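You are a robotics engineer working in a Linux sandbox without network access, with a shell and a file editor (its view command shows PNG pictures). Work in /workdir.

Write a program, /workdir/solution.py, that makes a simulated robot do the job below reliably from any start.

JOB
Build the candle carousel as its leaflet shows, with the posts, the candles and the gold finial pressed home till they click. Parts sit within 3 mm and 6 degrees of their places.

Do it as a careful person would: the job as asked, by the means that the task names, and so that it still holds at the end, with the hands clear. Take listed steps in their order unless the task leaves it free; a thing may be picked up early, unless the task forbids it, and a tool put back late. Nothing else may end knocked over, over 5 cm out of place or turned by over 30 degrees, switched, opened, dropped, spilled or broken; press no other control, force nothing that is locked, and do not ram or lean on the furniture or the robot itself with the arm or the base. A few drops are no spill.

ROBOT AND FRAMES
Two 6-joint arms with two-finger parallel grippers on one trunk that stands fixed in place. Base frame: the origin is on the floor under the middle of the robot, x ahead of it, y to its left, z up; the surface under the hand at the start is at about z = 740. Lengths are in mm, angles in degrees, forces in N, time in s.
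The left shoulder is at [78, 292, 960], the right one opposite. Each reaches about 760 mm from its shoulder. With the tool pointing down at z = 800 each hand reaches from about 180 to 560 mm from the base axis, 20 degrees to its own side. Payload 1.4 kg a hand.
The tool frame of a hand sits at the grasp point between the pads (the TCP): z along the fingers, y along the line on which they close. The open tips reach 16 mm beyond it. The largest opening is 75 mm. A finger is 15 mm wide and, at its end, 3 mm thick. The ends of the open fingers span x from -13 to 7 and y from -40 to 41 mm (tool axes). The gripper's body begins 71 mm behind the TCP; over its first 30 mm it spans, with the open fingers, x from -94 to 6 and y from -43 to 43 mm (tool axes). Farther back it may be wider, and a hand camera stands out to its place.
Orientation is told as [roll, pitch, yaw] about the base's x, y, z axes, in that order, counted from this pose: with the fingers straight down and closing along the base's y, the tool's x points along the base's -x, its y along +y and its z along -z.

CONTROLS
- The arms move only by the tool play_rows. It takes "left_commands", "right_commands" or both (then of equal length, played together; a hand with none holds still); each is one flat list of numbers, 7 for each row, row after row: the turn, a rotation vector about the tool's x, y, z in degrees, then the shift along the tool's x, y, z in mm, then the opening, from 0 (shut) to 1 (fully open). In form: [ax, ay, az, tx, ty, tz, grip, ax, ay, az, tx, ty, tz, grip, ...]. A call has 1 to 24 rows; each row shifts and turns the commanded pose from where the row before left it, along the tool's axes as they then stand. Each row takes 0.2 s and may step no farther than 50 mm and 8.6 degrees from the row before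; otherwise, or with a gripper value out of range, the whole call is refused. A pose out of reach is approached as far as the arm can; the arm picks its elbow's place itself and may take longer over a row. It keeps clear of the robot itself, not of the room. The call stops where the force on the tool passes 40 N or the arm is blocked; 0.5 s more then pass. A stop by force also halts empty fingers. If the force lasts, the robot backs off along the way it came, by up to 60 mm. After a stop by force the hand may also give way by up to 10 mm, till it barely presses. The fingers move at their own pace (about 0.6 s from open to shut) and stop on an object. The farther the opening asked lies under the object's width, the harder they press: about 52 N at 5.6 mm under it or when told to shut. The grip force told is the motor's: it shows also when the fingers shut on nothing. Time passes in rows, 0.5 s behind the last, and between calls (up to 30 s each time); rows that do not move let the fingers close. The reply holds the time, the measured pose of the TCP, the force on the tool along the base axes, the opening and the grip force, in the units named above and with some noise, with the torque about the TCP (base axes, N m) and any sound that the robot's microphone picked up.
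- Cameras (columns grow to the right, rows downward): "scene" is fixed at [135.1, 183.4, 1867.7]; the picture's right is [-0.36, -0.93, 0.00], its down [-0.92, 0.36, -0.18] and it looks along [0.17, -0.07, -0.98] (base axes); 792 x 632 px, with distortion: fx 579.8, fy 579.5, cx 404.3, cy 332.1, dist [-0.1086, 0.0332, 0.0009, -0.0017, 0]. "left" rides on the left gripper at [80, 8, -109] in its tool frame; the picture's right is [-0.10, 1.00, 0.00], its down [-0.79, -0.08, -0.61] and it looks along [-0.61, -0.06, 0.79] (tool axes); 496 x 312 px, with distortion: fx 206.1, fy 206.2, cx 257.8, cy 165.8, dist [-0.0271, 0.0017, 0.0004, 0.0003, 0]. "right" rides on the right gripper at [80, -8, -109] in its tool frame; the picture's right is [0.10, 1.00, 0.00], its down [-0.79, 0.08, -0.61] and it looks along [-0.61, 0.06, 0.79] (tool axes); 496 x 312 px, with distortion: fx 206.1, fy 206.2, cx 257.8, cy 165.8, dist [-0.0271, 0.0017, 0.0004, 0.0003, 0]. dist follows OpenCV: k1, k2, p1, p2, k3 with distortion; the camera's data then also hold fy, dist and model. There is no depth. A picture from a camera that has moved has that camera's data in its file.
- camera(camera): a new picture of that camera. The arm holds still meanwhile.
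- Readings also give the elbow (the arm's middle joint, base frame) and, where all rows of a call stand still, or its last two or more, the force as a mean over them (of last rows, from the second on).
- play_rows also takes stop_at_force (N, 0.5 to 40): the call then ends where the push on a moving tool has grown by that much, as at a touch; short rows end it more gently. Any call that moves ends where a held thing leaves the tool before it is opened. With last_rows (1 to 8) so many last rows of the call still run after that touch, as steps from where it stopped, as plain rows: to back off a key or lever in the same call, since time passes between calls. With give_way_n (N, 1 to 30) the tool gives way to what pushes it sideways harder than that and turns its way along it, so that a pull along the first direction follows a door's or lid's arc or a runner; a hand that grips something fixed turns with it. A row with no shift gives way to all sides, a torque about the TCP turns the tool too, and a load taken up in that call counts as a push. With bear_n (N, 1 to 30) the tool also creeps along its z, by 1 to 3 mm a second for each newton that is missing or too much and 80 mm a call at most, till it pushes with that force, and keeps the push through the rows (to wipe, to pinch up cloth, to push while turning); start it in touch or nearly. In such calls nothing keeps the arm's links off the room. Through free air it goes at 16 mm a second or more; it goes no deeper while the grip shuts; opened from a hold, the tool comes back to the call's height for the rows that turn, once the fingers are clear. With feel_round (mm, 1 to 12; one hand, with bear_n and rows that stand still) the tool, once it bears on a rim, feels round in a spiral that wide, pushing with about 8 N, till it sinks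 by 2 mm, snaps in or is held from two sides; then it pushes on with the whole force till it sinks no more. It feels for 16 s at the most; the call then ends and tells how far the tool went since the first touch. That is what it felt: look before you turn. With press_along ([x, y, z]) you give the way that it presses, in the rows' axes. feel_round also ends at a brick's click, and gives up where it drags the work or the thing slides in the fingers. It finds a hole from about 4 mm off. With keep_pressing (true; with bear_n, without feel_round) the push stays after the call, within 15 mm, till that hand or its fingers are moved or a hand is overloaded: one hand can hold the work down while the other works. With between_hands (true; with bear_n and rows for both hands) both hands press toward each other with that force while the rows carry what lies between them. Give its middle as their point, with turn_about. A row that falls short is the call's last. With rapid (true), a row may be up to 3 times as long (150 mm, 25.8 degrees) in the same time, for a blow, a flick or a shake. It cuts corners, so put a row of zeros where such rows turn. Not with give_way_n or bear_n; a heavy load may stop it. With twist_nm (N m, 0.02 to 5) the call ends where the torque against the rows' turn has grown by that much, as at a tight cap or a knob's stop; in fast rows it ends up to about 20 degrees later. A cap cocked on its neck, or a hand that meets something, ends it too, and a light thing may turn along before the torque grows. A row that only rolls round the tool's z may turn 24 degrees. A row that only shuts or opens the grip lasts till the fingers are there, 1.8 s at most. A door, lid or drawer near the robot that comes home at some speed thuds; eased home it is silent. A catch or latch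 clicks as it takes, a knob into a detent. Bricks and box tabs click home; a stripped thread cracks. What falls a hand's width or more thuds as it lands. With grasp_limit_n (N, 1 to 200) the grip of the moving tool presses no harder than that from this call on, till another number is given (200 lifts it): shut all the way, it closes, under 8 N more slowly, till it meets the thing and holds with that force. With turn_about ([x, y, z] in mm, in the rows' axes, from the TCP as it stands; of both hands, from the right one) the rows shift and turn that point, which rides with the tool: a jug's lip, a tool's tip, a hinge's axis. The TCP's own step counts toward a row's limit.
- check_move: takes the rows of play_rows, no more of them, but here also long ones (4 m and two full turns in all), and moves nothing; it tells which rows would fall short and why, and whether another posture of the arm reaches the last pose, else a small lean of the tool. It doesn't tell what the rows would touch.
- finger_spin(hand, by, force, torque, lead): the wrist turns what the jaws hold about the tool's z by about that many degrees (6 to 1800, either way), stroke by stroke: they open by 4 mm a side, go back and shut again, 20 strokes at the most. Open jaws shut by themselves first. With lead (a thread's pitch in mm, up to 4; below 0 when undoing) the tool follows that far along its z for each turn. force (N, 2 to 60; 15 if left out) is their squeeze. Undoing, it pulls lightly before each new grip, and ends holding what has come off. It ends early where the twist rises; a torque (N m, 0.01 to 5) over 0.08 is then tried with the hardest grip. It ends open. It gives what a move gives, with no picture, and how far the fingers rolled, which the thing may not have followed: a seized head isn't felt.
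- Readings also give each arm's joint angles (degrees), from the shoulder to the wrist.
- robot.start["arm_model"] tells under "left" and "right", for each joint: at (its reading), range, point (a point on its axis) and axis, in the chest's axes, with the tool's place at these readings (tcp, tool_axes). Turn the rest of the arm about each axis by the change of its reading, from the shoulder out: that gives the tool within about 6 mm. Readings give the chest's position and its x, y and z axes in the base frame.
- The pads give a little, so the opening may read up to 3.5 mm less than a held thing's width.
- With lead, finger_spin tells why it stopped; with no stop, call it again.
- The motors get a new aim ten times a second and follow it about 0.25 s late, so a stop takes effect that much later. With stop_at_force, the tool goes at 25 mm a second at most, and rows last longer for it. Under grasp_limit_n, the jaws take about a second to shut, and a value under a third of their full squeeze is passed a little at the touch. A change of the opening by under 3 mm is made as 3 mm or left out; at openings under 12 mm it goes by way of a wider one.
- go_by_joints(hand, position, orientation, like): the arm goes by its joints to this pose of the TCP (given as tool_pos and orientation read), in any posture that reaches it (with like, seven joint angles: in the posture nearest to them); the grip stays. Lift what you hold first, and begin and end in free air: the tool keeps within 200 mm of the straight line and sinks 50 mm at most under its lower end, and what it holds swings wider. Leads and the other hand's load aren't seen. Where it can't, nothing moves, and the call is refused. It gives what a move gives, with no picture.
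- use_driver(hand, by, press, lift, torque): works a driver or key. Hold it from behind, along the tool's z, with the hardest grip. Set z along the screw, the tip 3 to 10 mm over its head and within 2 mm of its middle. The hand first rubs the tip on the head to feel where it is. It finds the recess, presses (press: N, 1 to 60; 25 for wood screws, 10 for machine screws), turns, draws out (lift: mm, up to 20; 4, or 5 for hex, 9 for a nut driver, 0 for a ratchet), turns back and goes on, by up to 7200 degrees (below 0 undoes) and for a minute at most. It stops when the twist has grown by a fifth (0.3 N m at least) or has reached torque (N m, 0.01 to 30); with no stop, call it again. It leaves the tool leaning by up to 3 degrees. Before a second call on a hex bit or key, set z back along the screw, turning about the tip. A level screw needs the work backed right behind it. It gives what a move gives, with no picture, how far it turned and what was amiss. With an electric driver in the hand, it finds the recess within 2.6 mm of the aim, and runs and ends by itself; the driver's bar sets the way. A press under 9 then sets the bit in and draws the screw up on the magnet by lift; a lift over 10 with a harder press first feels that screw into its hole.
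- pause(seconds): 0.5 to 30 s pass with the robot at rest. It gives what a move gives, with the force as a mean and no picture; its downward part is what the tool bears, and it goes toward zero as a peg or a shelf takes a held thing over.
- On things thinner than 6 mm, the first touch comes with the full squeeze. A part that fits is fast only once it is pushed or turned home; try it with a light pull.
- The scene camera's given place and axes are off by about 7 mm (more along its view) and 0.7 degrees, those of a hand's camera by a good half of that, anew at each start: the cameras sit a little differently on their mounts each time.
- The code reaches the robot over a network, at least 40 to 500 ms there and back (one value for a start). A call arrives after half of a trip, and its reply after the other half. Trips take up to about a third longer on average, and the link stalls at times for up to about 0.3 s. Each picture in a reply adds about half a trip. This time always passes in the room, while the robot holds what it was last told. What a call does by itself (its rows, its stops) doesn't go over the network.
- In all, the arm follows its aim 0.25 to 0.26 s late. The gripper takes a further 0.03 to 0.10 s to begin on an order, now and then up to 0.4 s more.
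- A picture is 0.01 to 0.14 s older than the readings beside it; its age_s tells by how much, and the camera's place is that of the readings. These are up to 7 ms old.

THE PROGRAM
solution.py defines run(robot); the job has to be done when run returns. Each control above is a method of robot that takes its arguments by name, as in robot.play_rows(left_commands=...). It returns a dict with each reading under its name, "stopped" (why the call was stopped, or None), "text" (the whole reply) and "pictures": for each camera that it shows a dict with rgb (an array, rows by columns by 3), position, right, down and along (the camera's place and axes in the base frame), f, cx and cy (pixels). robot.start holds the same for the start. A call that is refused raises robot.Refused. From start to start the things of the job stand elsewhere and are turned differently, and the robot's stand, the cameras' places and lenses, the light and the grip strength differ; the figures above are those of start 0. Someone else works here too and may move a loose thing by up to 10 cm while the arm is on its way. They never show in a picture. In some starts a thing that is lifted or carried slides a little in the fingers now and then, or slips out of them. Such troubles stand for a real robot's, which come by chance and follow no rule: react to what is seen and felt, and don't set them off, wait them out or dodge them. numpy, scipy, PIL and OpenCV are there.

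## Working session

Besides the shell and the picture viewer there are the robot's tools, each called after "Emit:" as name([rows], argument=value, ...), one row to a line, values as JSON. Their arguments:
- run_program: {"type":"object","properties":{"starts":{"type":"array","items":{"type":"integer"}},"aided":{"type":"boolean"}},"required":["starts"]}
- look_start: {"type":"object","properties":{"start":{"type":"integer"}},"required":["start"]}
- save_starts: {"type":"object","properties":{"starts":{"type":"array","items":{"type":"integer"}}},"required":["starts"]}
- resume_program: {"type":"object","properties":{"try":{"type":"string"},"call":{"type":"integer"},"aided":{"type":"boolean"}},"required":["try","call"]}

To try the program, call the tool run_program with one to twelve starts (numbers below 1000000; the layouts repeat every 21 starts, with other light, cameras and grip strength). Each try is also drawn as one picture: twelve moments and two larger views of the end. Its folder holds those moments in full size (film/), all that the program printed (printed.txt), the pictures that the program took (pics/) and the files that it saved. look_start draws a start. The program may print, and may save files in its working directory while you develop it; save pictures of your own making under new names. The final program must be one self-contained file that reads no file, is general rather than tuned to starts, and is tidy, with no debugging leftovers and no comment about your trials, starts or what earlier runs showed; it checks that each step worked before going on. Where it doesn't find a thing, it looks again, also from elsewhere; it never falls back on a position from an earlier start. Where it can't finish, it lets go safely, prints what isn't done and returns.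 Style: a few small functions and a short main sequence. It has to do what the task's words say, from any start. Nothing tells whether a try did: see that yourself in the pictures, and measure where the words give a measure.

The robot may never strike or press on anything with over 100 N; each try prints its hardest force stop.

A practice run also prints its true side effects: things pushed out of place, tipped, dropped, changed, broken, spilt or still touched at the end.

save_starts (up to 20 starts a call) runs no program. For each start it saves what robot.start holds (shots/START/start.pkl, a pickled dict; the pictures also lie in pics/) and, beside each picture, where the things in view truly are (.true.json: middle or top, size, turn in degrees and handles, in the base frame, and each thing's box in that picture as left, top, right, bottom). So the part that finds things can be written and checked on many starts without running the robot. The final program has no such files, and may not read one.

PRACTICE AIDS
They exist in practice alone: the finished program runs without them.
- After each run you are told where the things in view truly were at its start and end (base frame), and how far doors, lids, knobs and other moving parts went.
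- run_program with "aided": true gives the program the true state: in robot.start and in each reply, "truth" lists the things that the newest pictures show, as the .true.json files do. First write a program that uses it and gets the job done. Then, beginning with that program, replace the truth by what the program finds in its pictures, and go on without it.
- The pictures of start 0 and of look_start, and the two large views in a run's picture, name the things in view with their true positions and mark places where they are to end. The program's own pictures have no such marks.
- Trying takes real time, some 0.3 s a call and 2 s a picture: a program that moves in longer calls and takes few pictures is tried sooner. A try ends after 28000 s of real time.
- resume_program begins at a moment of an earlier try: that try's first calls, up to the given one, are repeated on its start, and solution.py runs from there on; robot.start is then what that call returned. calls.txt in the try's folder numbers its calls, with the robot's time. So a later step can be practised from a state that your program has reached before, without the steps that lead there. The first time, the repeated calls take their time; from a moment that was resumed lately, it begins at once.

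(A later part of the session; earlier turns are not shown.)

```bash
cd /workdir && cat src/i_room.py src/j_plan.py src/k_find.py
```

```text
# ---------------------------------------------------------------- keeping clear

PLATFORM = np.mgrid[90:151:15, -425:426:10, 853:894:20].reshape(3, -1).T
LEAFLET_FOOT, LEAFLET_LEAN = 615.0, 0.5


def links(q, T, side):
    """The arm's links and the camera as capsules (end, end, radius), for joint angles q and tool pose T."""
    wrist = carry(T, -WRIST_TO_TCP)
    pitch, forearm = rz(q[0]) @ ry(q[1] + q[2] + q[3]), rz(q[0]) @ ry(q[1] + q[2])
    knuckle = wrist + 74 * pitch[:, 2]
    camera = carry(T, [87, 8 if side == "left" else -8, -119])
    return [(wrist, wrist + 55 * pitch[:, 0], 44), (wrist, knuckle, 44), (knuckle, knuckle - forearm @ [245, 0, 30], 48),
            (camera, camera, 25), (camera, carry(T, [-20, 0, -135]), 8)]


def distance_to(capsule, points):
    a, b, radius = capsule
    share = np.clip((points - a) @ (b - a) / ((b - a) @ (b - a) + 1e-9), 0, 1)
    return np.linalg.norm(points - a - share[:, None] * (b - a), axis=1) - radius


class Room:
    """The things round an arm, as points on their surfaces."""

    def __init__(self, world, side, reach=0.0, floor=TABLE, changed=None):
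        """reach: the leaflet stands beyond this x. changed: other poses for some things."""
        self.world, self.side, self.floor = world, side, floor
        self.wall = max(LEAFLET_FOOT, reach)
        poses = {name: world.pose(name) for name in world.things() if side not in world.chain(name)} | (changed or {})
        self.points = np.vstack([carry(T, world.shape(name).skin) for name, T in poses.items()]
                                + [PLATFORM + world.pose(side + " shoulder")[:3, 3] - SHOULDERS[side]])
        self.tree = cKDTree(self.points)

    def free(self, points):
        """How far points are from the table and from the leaning leaflet."""
        return np.minimum(points[:, 2] - self.floor,
                          (self.wall + LEAFLET_LEAN * (points[:, 2] - TABLE) - points[:, 0]) / np.hypot(1, LEAFLET_LEAN))

    def reserve(self, T):
        """Joint angles for tool pose T, and how many degrees they stay off their stops."""
        q = self.world.solve(self.side, T)
        return q, min(margin(q), margin(q + self.world.bend(self.side, q, self.world.state)))

    def clearance(self, T, hand, load=(), tips=0.0):
        """The least gap, up to 30 mm, between the room and the arm with its load; negative if T is out of reach.

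        The fingertips count as farther from the table by tips."""
        q, reserve = self.reserve(T)
        if reserve < 3:
            return reserve - 100
        corners, capsules = carry(T, hand.extent), links(q, T, self.side)
        gaps = [30, self.free(corners + np.outer(hand.extent[:, 2] > -20, tips * UP)).min()]
        if len(load):
            gaps += [self.free(carry(T, load)).min(), self.tree.query(carry(T, load), distance_upper_bound=30)[0].min()]
        for a, b, radius in capsules:
            near = self.points[self.tree.query_ball_point((a + b) / 2, np.linalg.norm(b - a) / 2 + radius + 30)]
            gaps += [self.free(np.array([a, b])).min() - radius, distance_to((a, b, radius), near).min(initial=30)]
        near = carry(inv(T), self.points[self.tree.query_ball_point(carry(T, hand.middle), hand.radius + 30)])
        near = near[(abs(near - hand.middle) < hand.extent.max(0) - hand.middle + 30).all(1)]
        return min(gaps + [(near @ planes[:, :3].T + planes[:, 3]).max(1).min(initial=30) for planes, _ in hand.hulls])

    def within_reach(self, T):
        """Tool pose T, or one near it with the wrist bent no farther than it can."""
        q = self.reserve(T)[0]
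        limit = min(JOINT_RANGE[1, 3], WRIST_FOLD + q[2]) - max(0, self.world.bend(self.side, q, self.world.state)[3])
        q[3] = min(q[3], limit - 6 * DEG)
        return self.world.tool_at(self.side, q)

    def exits(self, T):
        """Joint angles at tool pose T, and at places behind and above it."""
        places = [T] + [self.within_reach(lifted(T @ pose([0, 0, -back]), up))
                        for back, up in product((0, 40, 90), (0, 35, 75, 130, 200)) if back or up]
        bearing = self.reserve(T)[0][0]
        return [self.reserve(X)[0] for X in places] + [inverse(pose(rz(bearing) @ [out, 0, up], facing(bearing, 25 * DEG)))
                                                       for out, up in product((300, 380, 460), (20, 90))]

    def route(self, a, b, hand, load=()):
        """Joint angles that lead from pose a to pose b round whatever stands between, or None.

        Near a and b the way may be as narrow as it is there."""
        ends = [(T[:3, 3], self.clearance(T, hand, load)) for T in (a, b)]
        stops = np.array(self.exits(a) + self.exits(b)[::-1])

        def passable(q, berth):
            T = self.world.tool_at(self.side, q)
            return self.clearance(T, hand, load) >= min(
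                berth, *(narrow - 3 + 0.15 * max(0, np.linalg.norm(T[:3, 3] - place) - 60) for place, narrow in ends))

        def joined(i, j, berth):
            shares = np.linspace(0, 1, int(stride(stops[i], stops[j]) / 12) + 3)[1:-1]
            return all(passable(stops[i] + share * (stops[j] - stops[i]), berth)
                       for share in sorted(shares, key=lambda share: share * 7.3 % 1))

        for berth in (28, 15, 5) if ends[1][1] > -50 else ():
            if joined(0, -1, berth):
                return stops[-1:]
            usable = [True] + [passable(q, berth) for q in stops[1:-1]] + [True]
            lengths, checked = (stride(stops[:, None], stops) + 30) * np.outer(usable, usable), set()
            while (after := dijkstra(lengths, indices=len(stops) - 1, return_predecessors=True)[1])[0] >= 0:
                way = [0]
                while after[way[-1]] >= 0:
                    way.append(after[way[-1]])
                for i, j in zip(way, way[1:]):
                    if (i, j) not in checked and not joined(i, j, berth):
                        lengths[i, j] = lengths[j, i] = 0
                        break
                    checked.add((i, j))
                else:
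                    return stops[way[1:]]
        return None


# ---------------------------------------------------------------- choosing grips

# Where a part is gripped: height on its axis, how near the fingertips, its width there; how far it slides into
# its seat; whether it clicks; and the leans of the hand against its axis, best first.
Part = namedtuple("Part", "height tips width travel clicks leans")
PARTS = {
    "base": Part(44, 4, 5, 0, False, (30, 20, 40, 10, 50)),
    "turntable": Part(122, 2, 11.8, 31.5, False, (20, 30, 10, 40, 50, 60, 75)),
    "toadstool": Part(31.5, 8, 31, 9.6, False, (46, 42, 50, 30, 15, 0, 60, 75)),
    "tree": Part(36, 8, 26, 9.6, False, (46, 42, 50, 30, 15, 0, 60, 75)),
    "post": Part(95, 2, 18, 13, True, (25, 15, 35, 5, 45, 60, 75)),
    "candle": Part(48, 4, 13.9, 10.7, True, (25, 33, 15, 42, 5, 52, -10, 60, 75)),
    "bridge": Part(10, 10, 28, 54, False, (25, 35, 15, 0, 42, -15)),
    "fan": Part(20.5, 10, 28.8, 33.2, False, (35, 44, 25, 50, 15, 0)),
    "finial": Part(17.5, 9, 21.6, 9.2, True, (56, 62, 70, 84, 100, 115, 45, 35, 25, 15, -84, -68, -52)),
}
Grip = namedtuple("Grip", "score side lean pick")
GAPE, LIFT = 20, 35


def hold(name, lean):
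    """The tool's pose on a part."""
    part, R = PARTS[kind(name)], facing(0, lean * DEG)
    return pose(part.height * UP - R @ [0.35 * part.tips - 4, 0, part.tips], R)


def tool_poses(name, P, H, skews=(0,)):
    """The tool's poses on a part at pose P, with the hold H turned round the part's axis.

    A lying part can also be taken askew; the fingers then turn it."""
    middle = pose(carry(P, PARTS[kind(name)].height * UP))
    if kind(name) == "bridge":
        spins, skews = np.array([0, np.pi]), (0,)
    elif P[2, 2] < 0.7:
        spins = np.arctan2(P[2, 1], P[2, 0]) + np.arctan2(H[0, 1], H[1, 1]) + np.array([0, np.pi])
    else:
        spins, skews = np.arange(-170, 171, 10) * DEG - np.arctan2(P[1, 0], P[0, 0]) + np.arctan2(H[0, 1], H[1, 1]), (0,)
    return [middle @ pose([0, 0, 0], rz(skew * DEG)) @ inv(middle) @ P @ pose([0, 0, 0], rz(spin)) @ H
            for spin in spins for skew in skews]


def off_table(T):
    """Tool pose T, raised where the fingertips would touch the table."""
    return lifted(T, max(0, TABLE + 2 - carry(T, box((-4, 5.5), (-15, 15), (15,)))[:, 2].min()))


def comfort(room, T, rise):
    """How well the joints suit tool pose T and a rise from it; below zero if they do not."""
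    q, reserve = room.reserve(T)
    if reserve > 4:
        reserve = min(reserve, room.reserve(lifted(T, rise + 12))[1])
    return 20 + min(reserve, 20) - 4 * (q[4] ** 2 + 0.5 * q[5] ** 2) if reserve > 4 else -1


def elbow_room(room, T, hand, rise):
    """A score up to 34 for the space round the hand at T and above it; below zero if there is none."""
    narrow = room.clearance(T, hand, tips=20)
    if narrow > 2:
        narrow = min(narrow, room.clearance(lifted(T, rise), hand, tips=20))
    return 3 * min(narrow, 8) + 0.5 * min(narrow, 20) if narrow > 2 else -100


def best_pose(room, name, P, poses, rise):
    """The best of some tool poses on a part at pose P, with its score; (-1, None) if none will do."""
    hand, best = hand_shape(room.side, PARTS[kind(name)].width + GAPE), (-1, None)
    options = [(comfort(room, T, rise) - 50 * (T[:3, 1] @ P[:3, 2]) ** 2, T) for T in poses]
    for score, T in sorted(options, key=lambda option: -option[0]):
        if score > 0 and score + 34 > best[0]:
            best = max(best, (score + elbow_room(room, T, hand, rise), T), key=lambda option: option[0])
    return best


def holds(world, name, P, rise, among=None, changed=None):
    """The ways to hold a part at pose P, as ((side, lean), (score, tool pose))."""
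    for side in SIDES:
        room = Room(world, side, P[0, 3] + 35, changed=(changed or {}) | {name: P})
        for lean in PARTS[kind(name)].leans:
            if among is None or (side, lean) in among:
                poses = [off_table(T) for T in tool_poses(name, P, hold(name, lean), range(-30, 31, 10))]
                score, T = best_pose(room, name, P, poses, rise)
                if score > 0:
                    yield (side, lean), (score, T)


def placing(world, name, P, rise):
    """The best tool pose that puts a held part at pose P, with its score."""
    side = world.parent[name]
    room = Room(world, side, P[0, 3] + 35)
    return best_pose(room, name, P, tool_poses(name, P, world.relative(name, side)), rise)


def best_grip(name, picks, places, tried):
    """The best grip that serves both to pick a part up and to place it, or None. Grips that were tried count less."""
    leans = PARTS[kind(name)].leans
    grips = [Grip(min(a, b) + 0.3 * (a + b) - 1.5 * leans.index(lean) - 8 * tried[name, side, lean], side, lean, pick)
             for (side, lean), (a, pick) in picks.items() if (side, lean) in places for b in places[side, lean][:1]]
    return max(grips, key=lambda grip: grip.score, default=None)


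def rise_from(name):
    return PARTS[kind(name)].travel + 10


def lift_for(name):
    return max(LIFT, rise_from(name))


def seatings(world, name, goal):
    """The ways to hold a part in its seat; a figure only so that the camera sees the peg under it."""
    among = set(product(SIDES, PARTS[kind(name)].leans[:3])) if kind(name) in FIGURES else None
    return dict(holds(world, name, goal, rise_from(name), among))


def choose_grip(world, name, goal, tried):
    places = seatings(world, name, goal)
    return best_grip(name, dict(holds(world, name, world.pose(name), lift_for(name), places)), places, tried)


def free_poses(world, name):
    """Poses in which a part can rest on the table with room round it, the handiest first."""
    others = cKDTree(np.vstack([carry(world.pose(other), world.shape(other).skin)[:, :2]
                                for other in world.things() if name not in world.chain(other)]))
    spots, chosen, patch = np.mgrid[300:561:20, -300:461:20].reshape(2, -1).T, [], PATCHES[kind(name)]
    for spot in sorted(spots[others.query(spots)[0] > min(SHAPES[kind(name)].radius, 60) + 40],
                       key=lambda spot: np.hypot(2 * (spot[0] - 400), spot[1] - world.pose("base")[1, 3])):
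        if all(np.linalg.norm(spot - other) > 70 for other in chosen) and len(chosen) < 8:
            chosen.append(spot)
            for tilt in sorted({0, *patch.tilts}):
                for yaw in range(0, 360 if tilt else patch.period or 1, 45):
                    yield resting(name, tilt, yaw * DEG, spot)


def choose_relay(world, name, goal, tried):
    """A grip and a pose on the table that lead to a better grip for the goal, or None."""
    picks, places = dict(holds(world, name, world.pose(name), LIFT)), seatings(world, name, goal)
    best = 0, None
    for P in free_poses(world, name) if picks and places else ():
        there = dict(holds(world, name, P, LIFT, picks | places))
        first, second = best_grip(name, picks, there, tried), best_grip(name, there, places, tried)
        if first and second and min(first.score, second.score) > best[0]:
            best = min(first.score, second.score), (first, P)
        if best[0] > GOOD_GRIP + 10:
            break
    return best[1]


def buildable(world, P):
    """Whether the hands can bring the parts to their seats on a base at pose P."""
    changed = {"base": P}
    for names, parent, seats in STEPS:
        for name, seat in zip(names, sorted(seats, key=lambda seat: -carry(changed[parent], seat)[0])):
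            goal = changed[parent] @ pose(seat)
            if parent == "base" and all(score < 52 for _, (score, _) in holds(world, name, goal, rise_from(name), None, changed)):
                return False
            changed[name] = goal
    return True


def choose_base_pose(world):
    """The nearest pose of the base at which the carousel can be built, or None."""
    P = world.pose("base")
    others = cKDTree(np.vstack([carry(world.pose(name), world.shape(name).skin)[:, :2]
                                for name in world.things() if "base" not in world.chain(name)]))
    moves = [np.array([x, y, 0, 0, 0, angle * DEG]) for x in range(0, -141, -20) for y in range(-80, 81, 20)
             for angle in (0, -22, 22, -45, 45)]
    for move in sorted(moves, key=lambda move: np.hypot(np.linalg.norm(move[:2]) / 45, move[5] / (28 * DEG)))[1:]:
        if others.query(P[:2, 3] + np.outer([0.5, 1], move[:2]))[0].min() > 120 \
                and buildable(world, nudged(P, move)) and buildable(world, nudged(P, 0.7 * move)):
            return nudged(P, move)
    return None


GOOD_GRIP = 85
FIGURES = ("toadstool", "tree")
STEPS = [
    (["turntable"], "base", [(0, 0, 25.5)]),
    (["toadstool 1", "toadstool 2", "tree"], "turntable", [(x, y, 8) for x, y in PEGS]),
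    (["post 1", "post 2"], "base", [(x, y, 20) for x, y in SOCKETS]),
    (["candle 1", "candle 2", "candle 3", "candle 4"], "base", [(x, y, 20) for x, y in CUPS]),
    (["bridge"], "base", [(0, 0, 150)]),
    (["fan"], "turntable", [(0, 0, 145.4)]),
    (["finial"], "turntable", [(0, 0, 169.4)]),
]


# ---------------------------------------------------------------- finding things

# How a thing shows from afar: its main paint, the height of that patch on its axis and its size; after how many
# degrees it looks the same when upright; and the tilts at which it can rest.
Patch = namedtuple("Patch", "paint height size period tilts")
PATCHES = {
    "base": Patch(WALNUT, 16, 55, 180, (0,)),
    "block": Patch(PINE, 20, 45, 180, (0,)),
    "fan": Patch(RED, 22, 10, 45, (0,)),
    "turntable": Patch(PINE, 8, 30, 0, (0, 106)),
    "bridge": Patch(GREEN, 10, 50, 180, (0,)),
    "post": Patch(PINE, 66, 35, 0, (90,)),
    "candle": Patch(RED, 32, 16, 0, (90,)),
    "toadstool": Patch(RED, 36, 10, 0, (0, 77)),
    "tree": Patch(GREEN, 30, 11, 0, (0, 95)),
    "finial": Patch(BRASS, 14, 8, 0, (84, 0)),
}
ALIKE = np.eye(5)
ALIKE[BRASS, [WALNUT, PINE]] = ALIKE[PINE, BRASS] = 0.7
FIELD = np.mgrid[150:701:4, -640:721:4].transpose(1, 2, 0)


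def resting(name, tilt, yaw, place, floor=TABLE):
    """The pose of a thing that rests on a level surface, with its patch over place."""
    R = rz(yaw) @ ry(tilt * DEG)
    foot = np.r_[place[:2] - PATCHES[kind(name)].height * R[:2, 2], floor - (SHAPES[kind(name)].extent @ R[2]).min()]
    return pose(foot, R)


def over_table(picture, eye):
    """A mask over the field of the places that lie within the table as a picture shows it."""
    seen = carry(eye, np.dstack([FIELD, np.full(FIELD.shape[:2], TABLE)]).reshape(-1, 3))
    pixels = picture.project(seen).reshape(FIELD.shape)
    grey = (look_up(picture.paints[PALE], pixels) > 0.5) & (abs(look_up(picture.rgb[..., 1], pixels) - 0.95) < 0.3)
    grey = cv2.erode(np.uint8(grey & picture.inside(pixels)), np.ones((5, 5)))
    if grey.any():
        cv2.fillConvexPoly(grey, cv2.convexHull(cv2.findNonZero(grey)), 1)
    return cv2.dilate(grey, np.ones((13, 13)))


def unexplained_patches(world, picture, camera, name):
    """Places where the picture shows a thing's paint but nothing else is known to be, the strongest first."""
    patch, eye = PATCHES[kind(name)], inv(world.pose(camera))
    level = (resting(name, patch.tilts[0], 0, np.zeros(2)) @ [0, 0, patch.height, 1])[2]
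    spots = np.dstack([FIELD, np.full(FIELD.shape[:2], level)])
    seen = carry(eye, spots.reshape(-1, 3))
    pixels = picture.project(seen)
    paint = look_up(picture.paints[patch.paint], pixels.reshape(FIELD.shape)).ravel()
    paint *= picture.inside(pixels) & (seen[:, 2] > 0.4 * np.linalg.norm(seen, axis=1))
    painted, hidden = np.flatnonzero(paint > 0.05), np.zeros(len(paint), np.uint8)
    far, known, _ = first_hit(world.bodies(camera, name, *world.riders(name)), unit(seen[painted]))
    hidden[painted] = (known == patch.paint) | (far < np.linalg.norm(seen[painted], axis=1) + 8)
    hidden = cv2.dilate(hidden.reshape(FIELD.shape[:2]), np.ones((3, 3)))
    paint = paint.reshape(hidden.shape) * (1 - hidden) * over_table(picture, eye)
    near, wide = (gaussian_filter(paint, size / 4, mode="constant") for size in (patch.size, 2 * patch.size))
    strength = near - wide
    peaks = (strength == maximum_filter(strength, 7)) & (strength > 0.035)
    return spots[peaks][np.argsort(-strength[peaks])[:6]]


def guesses(world, picture, camera, name):
    """Where a thing might be, as (parent, pose in it, deviations)."""
    patch, eye = PATCHES[kind(name)], world.pose(camera)[:3, 3]
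    if kind(name) in ("post", "candle") and "block" in world.parent and camera != "scene camera":
        for slot in SLOTS:
            if not world.occupied("block", (*slot, 5)):
                yield "block", pose([*slot, 5]), doubts([0.7, 0.7, 0.4], 1)
    former = turn_of(world.pose(name)[:3, :3])[2] if world.riders(name) else 0
    for spot in unexplained_patches(world, picture, camera, name):
        for tilt in patch.tilts:
            period = 360 if tilt else patch.period
            for yaw in former + (np.arange(0, max(period, 1), 15) - period / 2) * DEG:
                level = (resting(name, tilt, 0, spot) @ [0, 0, patch.height, 1])[2]
                place = eye + (spot - eye) * (level - eye[2]) / (spot[2] - eye[2])
                spread = 3 + patch.size / 7
                yield None, resting(name, tilt, yaw, place), doubts([spread, spread, 0.4], 2 * bool(tilt) + 0.1, 6 * bool(period))


def likeness(picture, shape, T, others):
    """How well a shape at pose T in the camera is filled with its paints, and how colourless it is round it."""
    corners = picture.project(carry(T, shape.skin))
    low, high = np.maximum(corners.min(0) - 6, 0).astype(int), np.minimum(corners.max(0) + 6, picture.size - 1).astype(int)
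    stride = 1 + int((high - low).max()) // 90
    rows, columns = np.mgrid[low[1]:high[1] + 1:stride, low[0]:high[0] + 1:stride]
    rays = picture.rays(np.c_[columns.ravel(), rows.ravel()])
    far, paint, _ = (v.reshape(*rows.shape, -1)[..., 0] for v in first_hit([(shape, T)], rays))
    other = first_hit(others, rays)[0].reshape(rows.shape)
    inside = (far < other) & (paint < BLACK)
    distance = cv2.distanceTransform(np.uint8((paint < 0) & np.isinf(other)), cv2.DIST_L2, 3) * stride
    ring = (distance > 1.9) & (cv2.distanceTransform(np.uint8(paint < 0), cv2.DIST_L2, 3) * stride < 5 + stride)
    paints = picture.paints[:BLACK, rows, columns]
    filled = (ALIKE[paint[inside]] * paints[:, inside].T).max(1, initial=0).sum() / (inside.sum() + 3)
    return filled, 1 - paints[:, ring].max(0, initial=0).sum() / (ring.sum() + 3)


def search(world, picture, camera, name):
    """Looks for a thing all over a picture, and takes it into the world if it is found."""
    shape, eye = SHAPES[kind(name)], inv(world.pose(camera))
    rough, best, doubted = [], (0, None, None), lru_cache(lambda parent: world.spread(camera, parent))
    riders = [(world.shape(rider), world.relative(name, rider)) for rider in world.riders(name)]
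    fixed = world.bodies(camera, name, *world.riders(name))
    for parent, local, deviations in guesses(world, picture, camera, name):
        frame = eye @ world.pose(parent)
        axes, lever = np.kron(np.eye(2), frame[:3, :3]), np.eye(6)
        lever[:3, 3:] = np.cross(np.eye(3), frame[:3, :3] @ local[:3, 3]).T
        spread = axes * deviations ** 2 @ axes.T + lever @ doubted(parent) @ lever.T
        others = fixed + [(rider, frame @ local @ T) for rider, T in riders]
        outline = Outline(picture, shape, frame @ local, others, eye[:3, 2], 4.0)
        if len(outline.points) >= 8:
            rough.append((slide_to_match(picture, outline, frame @ local, spread)[1], (parent, local, deviations),
                          frame @ local, spread, others))
    for _, guess, expected, spread, others in sorted(rough, key=lambda option: -option[0])[:6]:
        fit = fit_outline(picture, shape, expected, spread, others, eye[:3, 2])
        if fit:
            others = fixed + [(rider, fit[0] @ T) for rider, T in riders]
            best = max(best, (fit[3] * np.prod(likeness(picture, shape, fit[0], others)), guess, fit),
                       key=lambda option: option[0])
    score, guess, fit = best
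    if score > SURE:
        parent, local, deviations = guess
        world.put(name, parent, local, deviations if parent else deviations * [20, 20, 1, 1, 1, 3])
        world.learn(camera, name, *fit[:3])
    return score


def find_spin(world, picture, camera, name, span):
    """Finds how a thing has turned about its own axis, by up to span degrees, from its pegs, figures or blades."""
    marks = [name] + [rider for rider in world.children(name) if kind(rider) in FIGURES]
    fixed, T = world.bodies(camera, *marks), world.relative(camera, name)
    angles, scores = np.arange(-span, span + 1, 2.5) * DEG, []
    for angle in angles:
        bodies = [(world.shape(mark), T @ pose([0, 0, 0], rz(angle)) @ world.relative(name, mark)) for mark in marks]
        matches = []
        for body in bodies:
            outline = Outline(picture, *body, fixed + [other for other in bodies if other is not body], spacing=1.5)
            radius = np.hypot(*outline.points[:, :2].T)
            telling = (body is not bodies[0]) | (abs(radius - 33) < 5) | (name == "fan")
            matches += list(outline.contrast(picture, outline.pixels[:, None], 1.5)[0][telling, 0])
        scores.append(sum(matches) / (len(matches) + 10))
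    best = np.argmax(scores - 0.03 * (angles / angles[-1]) ** 2)
    log('   spin of', name, '%.0f' % (angles[best] / DEG), '%.2f' % scores[best], 'next %.2f' % np.max(scores, where=abs(angles - angles[best]) > 9 * DEG, initial=-1))  #D
    if scores[best] > 0.15:
        world.anchor[name] = world.anchor[name] @ pose([0, 0, 0], rz(angles[best]))
        world.loosen(name, doubts(0, 0, 2), axes=world.anchor[name][:3, :3])
    return scores[best] > 0.15


SURE = 0.36
```

```bash
cd /workdir && cat src/l_shop.py src/m_work.py
```

```text
# ---------------------------------------------------------------- looking round

class Trouble(Exception):
    """A step did not go as planned."""


BIG = ["base", "block", "fan", "turntable", "bridge"]
THINGS = BIG + ["toadstool 1", "toadstool 2", "tree", "finial", "post 1", "post 2"] + [f"candle {k}" for k in range(1, 5)]
LOOKOUTS = [(440, 230), (480, -200), (400, 450), (330, 30), (560, 40), (330, -400), (570, 400), (570, -380), (260, 280)]
SAFE_HEIGHT = TABLE + 190


class Shop:
    """The robot at the table, with what it knows."""

    def __init__(self, robot):
        self.robot, self.world = robot, World(robot.start)
        self.arms = {side: Arm(robot, self.world, side) for side in SIDES}
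        self.parked, self.hands_seen, self.last_seen, self.tried = set(), set(), {}, Counter()

    def travel(self, side, T, floor=TABLE, step=36.0):
        """Takes a hand and what it holds to pose T, round everything else."""
        world, arm = self.world, self.arms[side]
        held = world.children(side)
        load = carry(world.relative(side, held[0]), world.shape(held[0]).skin[::3]) if held else ()
        room = Room(world, side, max(T[0, 3], arm.pose()[0, 3]) + 35, floor)
        way = room.route(arm.pose(), T, hand_shape(side, round(max(arm.opening, arm.width))), load)
        if way is None:
            raise Trouble(f"the {side} hand has no free way")
        self.parked.discard(side)
        reply = arm.glide(way, step)
        log('   travel', side, len(way), 'err', gap(T, arm.pose())[:3], 't', reply['t'], heard(reply))  #D
        if reply["stopped"] or np.linalg.norm(gap(T, arm.pose())[:3]) > 25:
            raise Trouble(f"the {side} hand did not arrive")

    def back_off(self, side):
        """Draws a hand away from the work: straight up if it holds a part, else the roomiest way."""
        arm, held = self.arms[side], self.world.children(side)
        T, hand = arm.pose(), self.world.hands[side]
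        room = Room(self.world, side, T[0, 3] + 35)
        ways = [(0, rise_from(held[0])), (0, 20)] if held else [(65, 0), (35, 35), (0, 60), (0, 35), (30, 0)]
        ends = [lifted(T @ pose([0, 0, -back]), up) for back, up in ways]
        narrows = [min(room.clearance(nudged(T, gap(T, X) * share), hand) for share in (0.3, 0.6, 1)) for X in ends]
        if max(narrows) > -50:
            arm.move(ends[np.argmax(np.minimum(narrows, 0 if held else 30))], step=12)

    def park(self, *sides):
        for side in sides:
            if side not in self.parked:
                bearing = (105 if side == "left" else -105) * DEG
                self.travel(side, pose(SHOULDERS[side] + rz(bearing) @ [290, 0, 75], facing(bearing, 15 * DEG)))
                self.parked.add(side)

    def use(self, side):
        """Clears the table for one arm."""
        self.park(*(other for other in SIDES if other != side))
        return self.arms[side]

    def view(self, point, distance, floor=TABLE):
        """Points one hand's camera at a place from about this distance. Gives that hand's side."""
        options = []
        for side in (side for side in SIDES if not self.world.children(side)):
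            room, hand = Room(self.world, side, 0, floor), hand_shape(side, 75)
            bearing = np.arctan2(*(point - SHOULDERS[side])[1::-1])
            for tilt, aside, farther in product((0, 12, 25, 40), (0, -25, 25, -50, 50), (1, 1.2, 1.5)):
                R, ray = (facing(bearing + aside * DEG, angle * DEG) for angle in (tilt, tilt + 20))
                T = pose(point - farther * distance * ray[:, 2] - R @ self.world.stated_mount[side][:3, 3], R)
                cost = abs(tilt - 20) + abs(aside) / 2 + 100 * farther + np.linalg.norm(point - SHOULDERS[side]) / 5
                options.append((cost, room, hand, T))
        for _, room, hand, T in sorted(options, key=lambda option: option[0]):
            if room.reserve(T)[1] > 8 and room.clearance(T, hand) > 22:
                self.use(room.side).opening = 75
                self.travel(room.side, T, floor)
                return room.side
        raise Trouble("no hand can look there")

    def picture(self, side):
        """A picture from a hand's camera, or with side "scene" from the fixed one."""
        if side == "scene":
            return Picture(self.robot.camera(camera=side)["pictures"][side], self.world.tints[side])
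        picture, state = self.arms[side].picture(), (side, round(self.arms[side].width / 12))
        if state not in self.hands_seen:
            self.hands_seen.add(state)
            self.world.observe(picture, side + " camera", side)
        return picture

    def look(self, side, *names, spins=()):
        """Brings the poses of some things up to date. Gives those that are where they should be.

        spins tells which of them may have turned on the spot, and by how many degrees."""
        world, picture, camera, seen = self.world, self.picture(side), side + " camera", []
        out, before = [], freeze(self)  #D
        for name in names:
            e, e2 = world.relative(camera, name), world.relative(world.parent[name], name)  #D
            found = world.observe(picture, camera, name)
            if name in spins and find_spin(world, picture, camera, name, spins[name]):
                found = world.observe(picture, camera, name)
            if (found or 0) >= FOUND:
                seen.append(name)
            if found is not None: out.append(f'{name} {found:.2f} ' + '%.1f/%.1f' % tuple(np.linalg.norm(carry(a, world.shape(name).middle) - carry(b, world.shape(name).middle)) for a, b in ((e, world.relative(camera, name)), (e2, world.relative(world.parent[name], name)))))  #D
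        snap(self, side, 'look', before=before, names=names, spins=spins); log('   look', len(LOG) - 1, ', '.join(out))  #D
        return seen

    def survey(self, side):
        """Checks everything that a camera shows, and looks for what is missing or has moved."""
        world, picture, camera = self.world, self.picture(side), side + " camera"
        out, before = [], freeze(self)  #D
        shares = {name: world.observe(picture, camera, name) for name in self.known()}
        out += [f'{n} {f:.2f}' for n, f in shares.items() if f is not None]  #D
        for name, found in shares.items():
            if found is not None and found < FOUND and world.parent.get(name, "") is None:
                score = search(world, picture, camera, name)
                out.append(f'RE {name} {score:.2f}')  #D
                if score < SURE and found < 0.2 and side != "scene" and not world.children(name):
                    self.lose(name)
        for name in self.missing():
            score = search(world, picture, camera, name)
            out.append(f'NEW {name} {score:.2f}')  #D
        snap(self, side, 'survey', before=before); log('   survey', side, len(LOG) - 1, ', '.join(out))  #D

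    def known(self):
        """The things whose places are known, each after what it stands on."""
        return sorted((name for name in THINGS if name in self.world.parent), key=lambda name: len(self.world.chain(name)))

    def missing(self):
        return [name for name in THINGS if name not in self.world.parent]

    def lose(self, name):
        self.last_seen[name] = self.world.pose(name)[:2, 3]
        self.world.forget(name)

    def find_missing(self, first=()):
        """Looks from one place after the other until everything is found."""
        for point in [*(self.last_seen[name] for name in self.missing() if name in self.last_seen), *first, *LOOKOUTS]:
            if self.missing():
                with suppress(Trouble):
                    self.survey(self.view(np.r_[point, TABLE], 340, SAFE_HEIGHT))

    def take_stock(self):
        self.survey("scene")
        self.park(*SIDES)
        self.survey("scene")
        for point in LOOKOUTS[:2]:
            self.survey(self.view(np.r_[point, TABLE], 340, SAFE_HEIGHT))
        self.find_missing([self.world.pose("block")[:2, 3]] if "block" in self.world.parent else [])

    def inspect(self, name):
        """Looks closely at a thing that lies on its side, to be sure which way it points."""
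        side = self.view(carry(self.world.pose(name), self.world.shape(name).middle), 200)
        self.lose(name)
        self.survey(side)
        if name not in self.world.parent:
            raise Trouble(f"the {name} is not where it was")


# ---------------------------------------------------------------- handling parts

class Handler(Shop):
    """Takes parts and puts them down."""

    def landmarks(self, name):
        """The other things that stand on the same foot as this one."""
        foot = self.world.chain(name)[-1]
        return [other for other in self.known() if other != name and self.world.chain(other)[-1] == foot
                and kind(other) != "candle"]

    def held(self):
        """The part in the fingers, if any."""
        for side, arm in self.arms.items():
            for name in self.world.children(side):
                if arm.width > PARTS[kind(name)].width - 4.5:
                    return name
                print(f"the {name} slipped out of the fingers")
                log('SLIPPED', name, arm.pose()[:3, 3], heard(arm.reply))  #D
                self.lose(name)
        return None

    def reach_for(self, name, side, T):
        """Brings the open fingers round a part, to pose T as the part stands now."""
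        world, arm = self.world, self.use(side)
        arm.opening, on_part = PARTS[kind(name)].width + GAPE, inv(world.pose(name)) @ T
        room, hand = Room(world, side, T[0, 3] + 35), hand_shape(side, arm.opening)
        stands = [room.within_reach(lifted(T @ pose([0, 0, -back]), up))
                  for back, up in ((90, 0), (50, 40), (0, 75), (65, 0), (0, 50), (0, 35))]
        stands = (X for X in sorted(stands, key=lambda X: -min(room.clearance(X, hand), 15))
                  if room.route(X, T, hand) is not None and room.route(arm.pose(), X, hand) is not None)
        self.travel(side, next(stands, lifted(T, LIFT)))
        if name not in self.look(side, *self.landmarks(name), name):
            raise Trouble(f"the {name} is not where it was")
        self.travel(side, world.pose(name) @ on_part, step=15)
        self.look(side, *self.landmarks(name), name)
        for _ in range(3):
            off = gap(arm.pose(), world.pose(name) @ on_part)[:3] @ arm.pose()[:3, :3]
            log('   grasp err', off)  #D
            if np.abs(off).max() < 2.2:
                break
            arm.move(world.pose(name) @ on_part, 10)
        if np.abs(off).max() > 6:
            raise Trouble(f"the fingers did not get round the {name}")

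    def close_on(self, name, side):
        """Shuts the fingers, which centres the part between them and lays it flat against them."""
        world, arm, part = self.world, self.arms[side], PARTS[kind(name)]
        arm.grip(0)
        log('   width', arm.width, arm.reply[side + '_grip_force'], heard(arm.reply))  #D
        if not -4 < arm.width - part.width < 2.5:
            arm.grip(part.width + GAPE)
            raise Trouble(f"the fingers did not close on the {name}")
        L, flat = world.relative(side, name), np.array([1, 0, 1])
        R = swing(L[:3, 2], unit(L[:3, 2] * flat)) @ L[:3, :3]
        if name == "bridge":
            R = swing(R[:, 0], unit(R[:, 0] * flat)) @ R
        world.put(name, side, pose(carry(L, part.height * UP) * flat - part.height * R[:, 2], R), doubts(0))
        world.loosen(name, np.r_[0.7, 0.3, 0.7, np.array([0.5, 1.2, 0.5]) * DEG], part.height * R[:, 2])

    def check_hold(self, name, *others, spins=()):
        """Makes sure that a part is still in the fingers and finds how it sits there. Gives the others that were seen."""
        if self.held() != name:
            raise Trouble(f"the {name} is lost")
        side = self.world.parent[name]
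        seen = self.look(side, *others, name, spins=spins)
        if name not in seen:
            self.world.allow_slip(name, 3)
            if name not in self.look(side, name, spins={"fan": 23}):
                raise Trouble(f"the {name} sits badly in the fingers")
        return set(seen) - {name}

    def take(self, name, grip):
        self.tried[name, grip.side, grip.lean] += 1
        self.reach_for(name, grip.side, grip.pick)
        self.close_on(name, grip.side)
        arm = self.arms[grip.side]
        arm.move(lifted(arm.pose(), lift_for(name)), step=10)
        log('   lifted', arm.width, heard(arm.reply))  #D
        self.check_hold(name, spins={"fan": 23})
        log('   in hand', D(gap(self.world.anchor[name], self.world.relative(grip.side, name))))  #D

    def let_go(self, name, side, parent, local, deviations):
        """Opens the fingers on a part that now rests at a pose in its parent, and draws the hand back."""
        self.arms[side].relax()
        self.arms[side].grip(PARTS[kind(name)].width + GAPE)
        self.world.put(name, parent, local, deviations)
        self.back_off(side)

    def carrying(self, name, S, T):
        """The tool's pose, turned as near to T as can be, that gives the held part the place and the axis of S."""
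        L = self.world.relative(self.world.parent[name], name)
        R = T[:3, :3] @ L[:3, :3]
        R = swing(R[:, 2], S[:3, 2]) @ R
        if name == "bridge":
            R = swing(R[:, 0], S[:3, 0] * np.sign(S[:3, 0] @ R[:, 0])) @ R
        return pose(S[:3, 3], R) @ inv(L)

    def set_down(self, name, poses):
        """Puts the held part on the table, in the first of these poses that the hand can give it."""
        side = self.world.parent[name]
        arm = self.arms[side]
        for P in poses:
            T = placing(self.world, name, P, 25)[1]
            if T is not None:
                break
        else:
            raise Trouble(f"there is no place for the {name}")
        self.travel(side, lifted(T, 25))
        self.check_hold(name)
        arm.follow(arm.line(lifted(self.carrying(name, P, T), -3), 4))
        here = self.world.pose(name)
        rest = pose(np.r_[here[:2, 3], P[2, 3]], swing(here[:3, 2], P[:3, 2]) @ here[:3, :3])
        self.let_go(name, side, None, rest, doubts([4, 4, 0.4], 0.2 if P[2, 2] > 0.7 else 2, 5))
        self.look(side, name)
```

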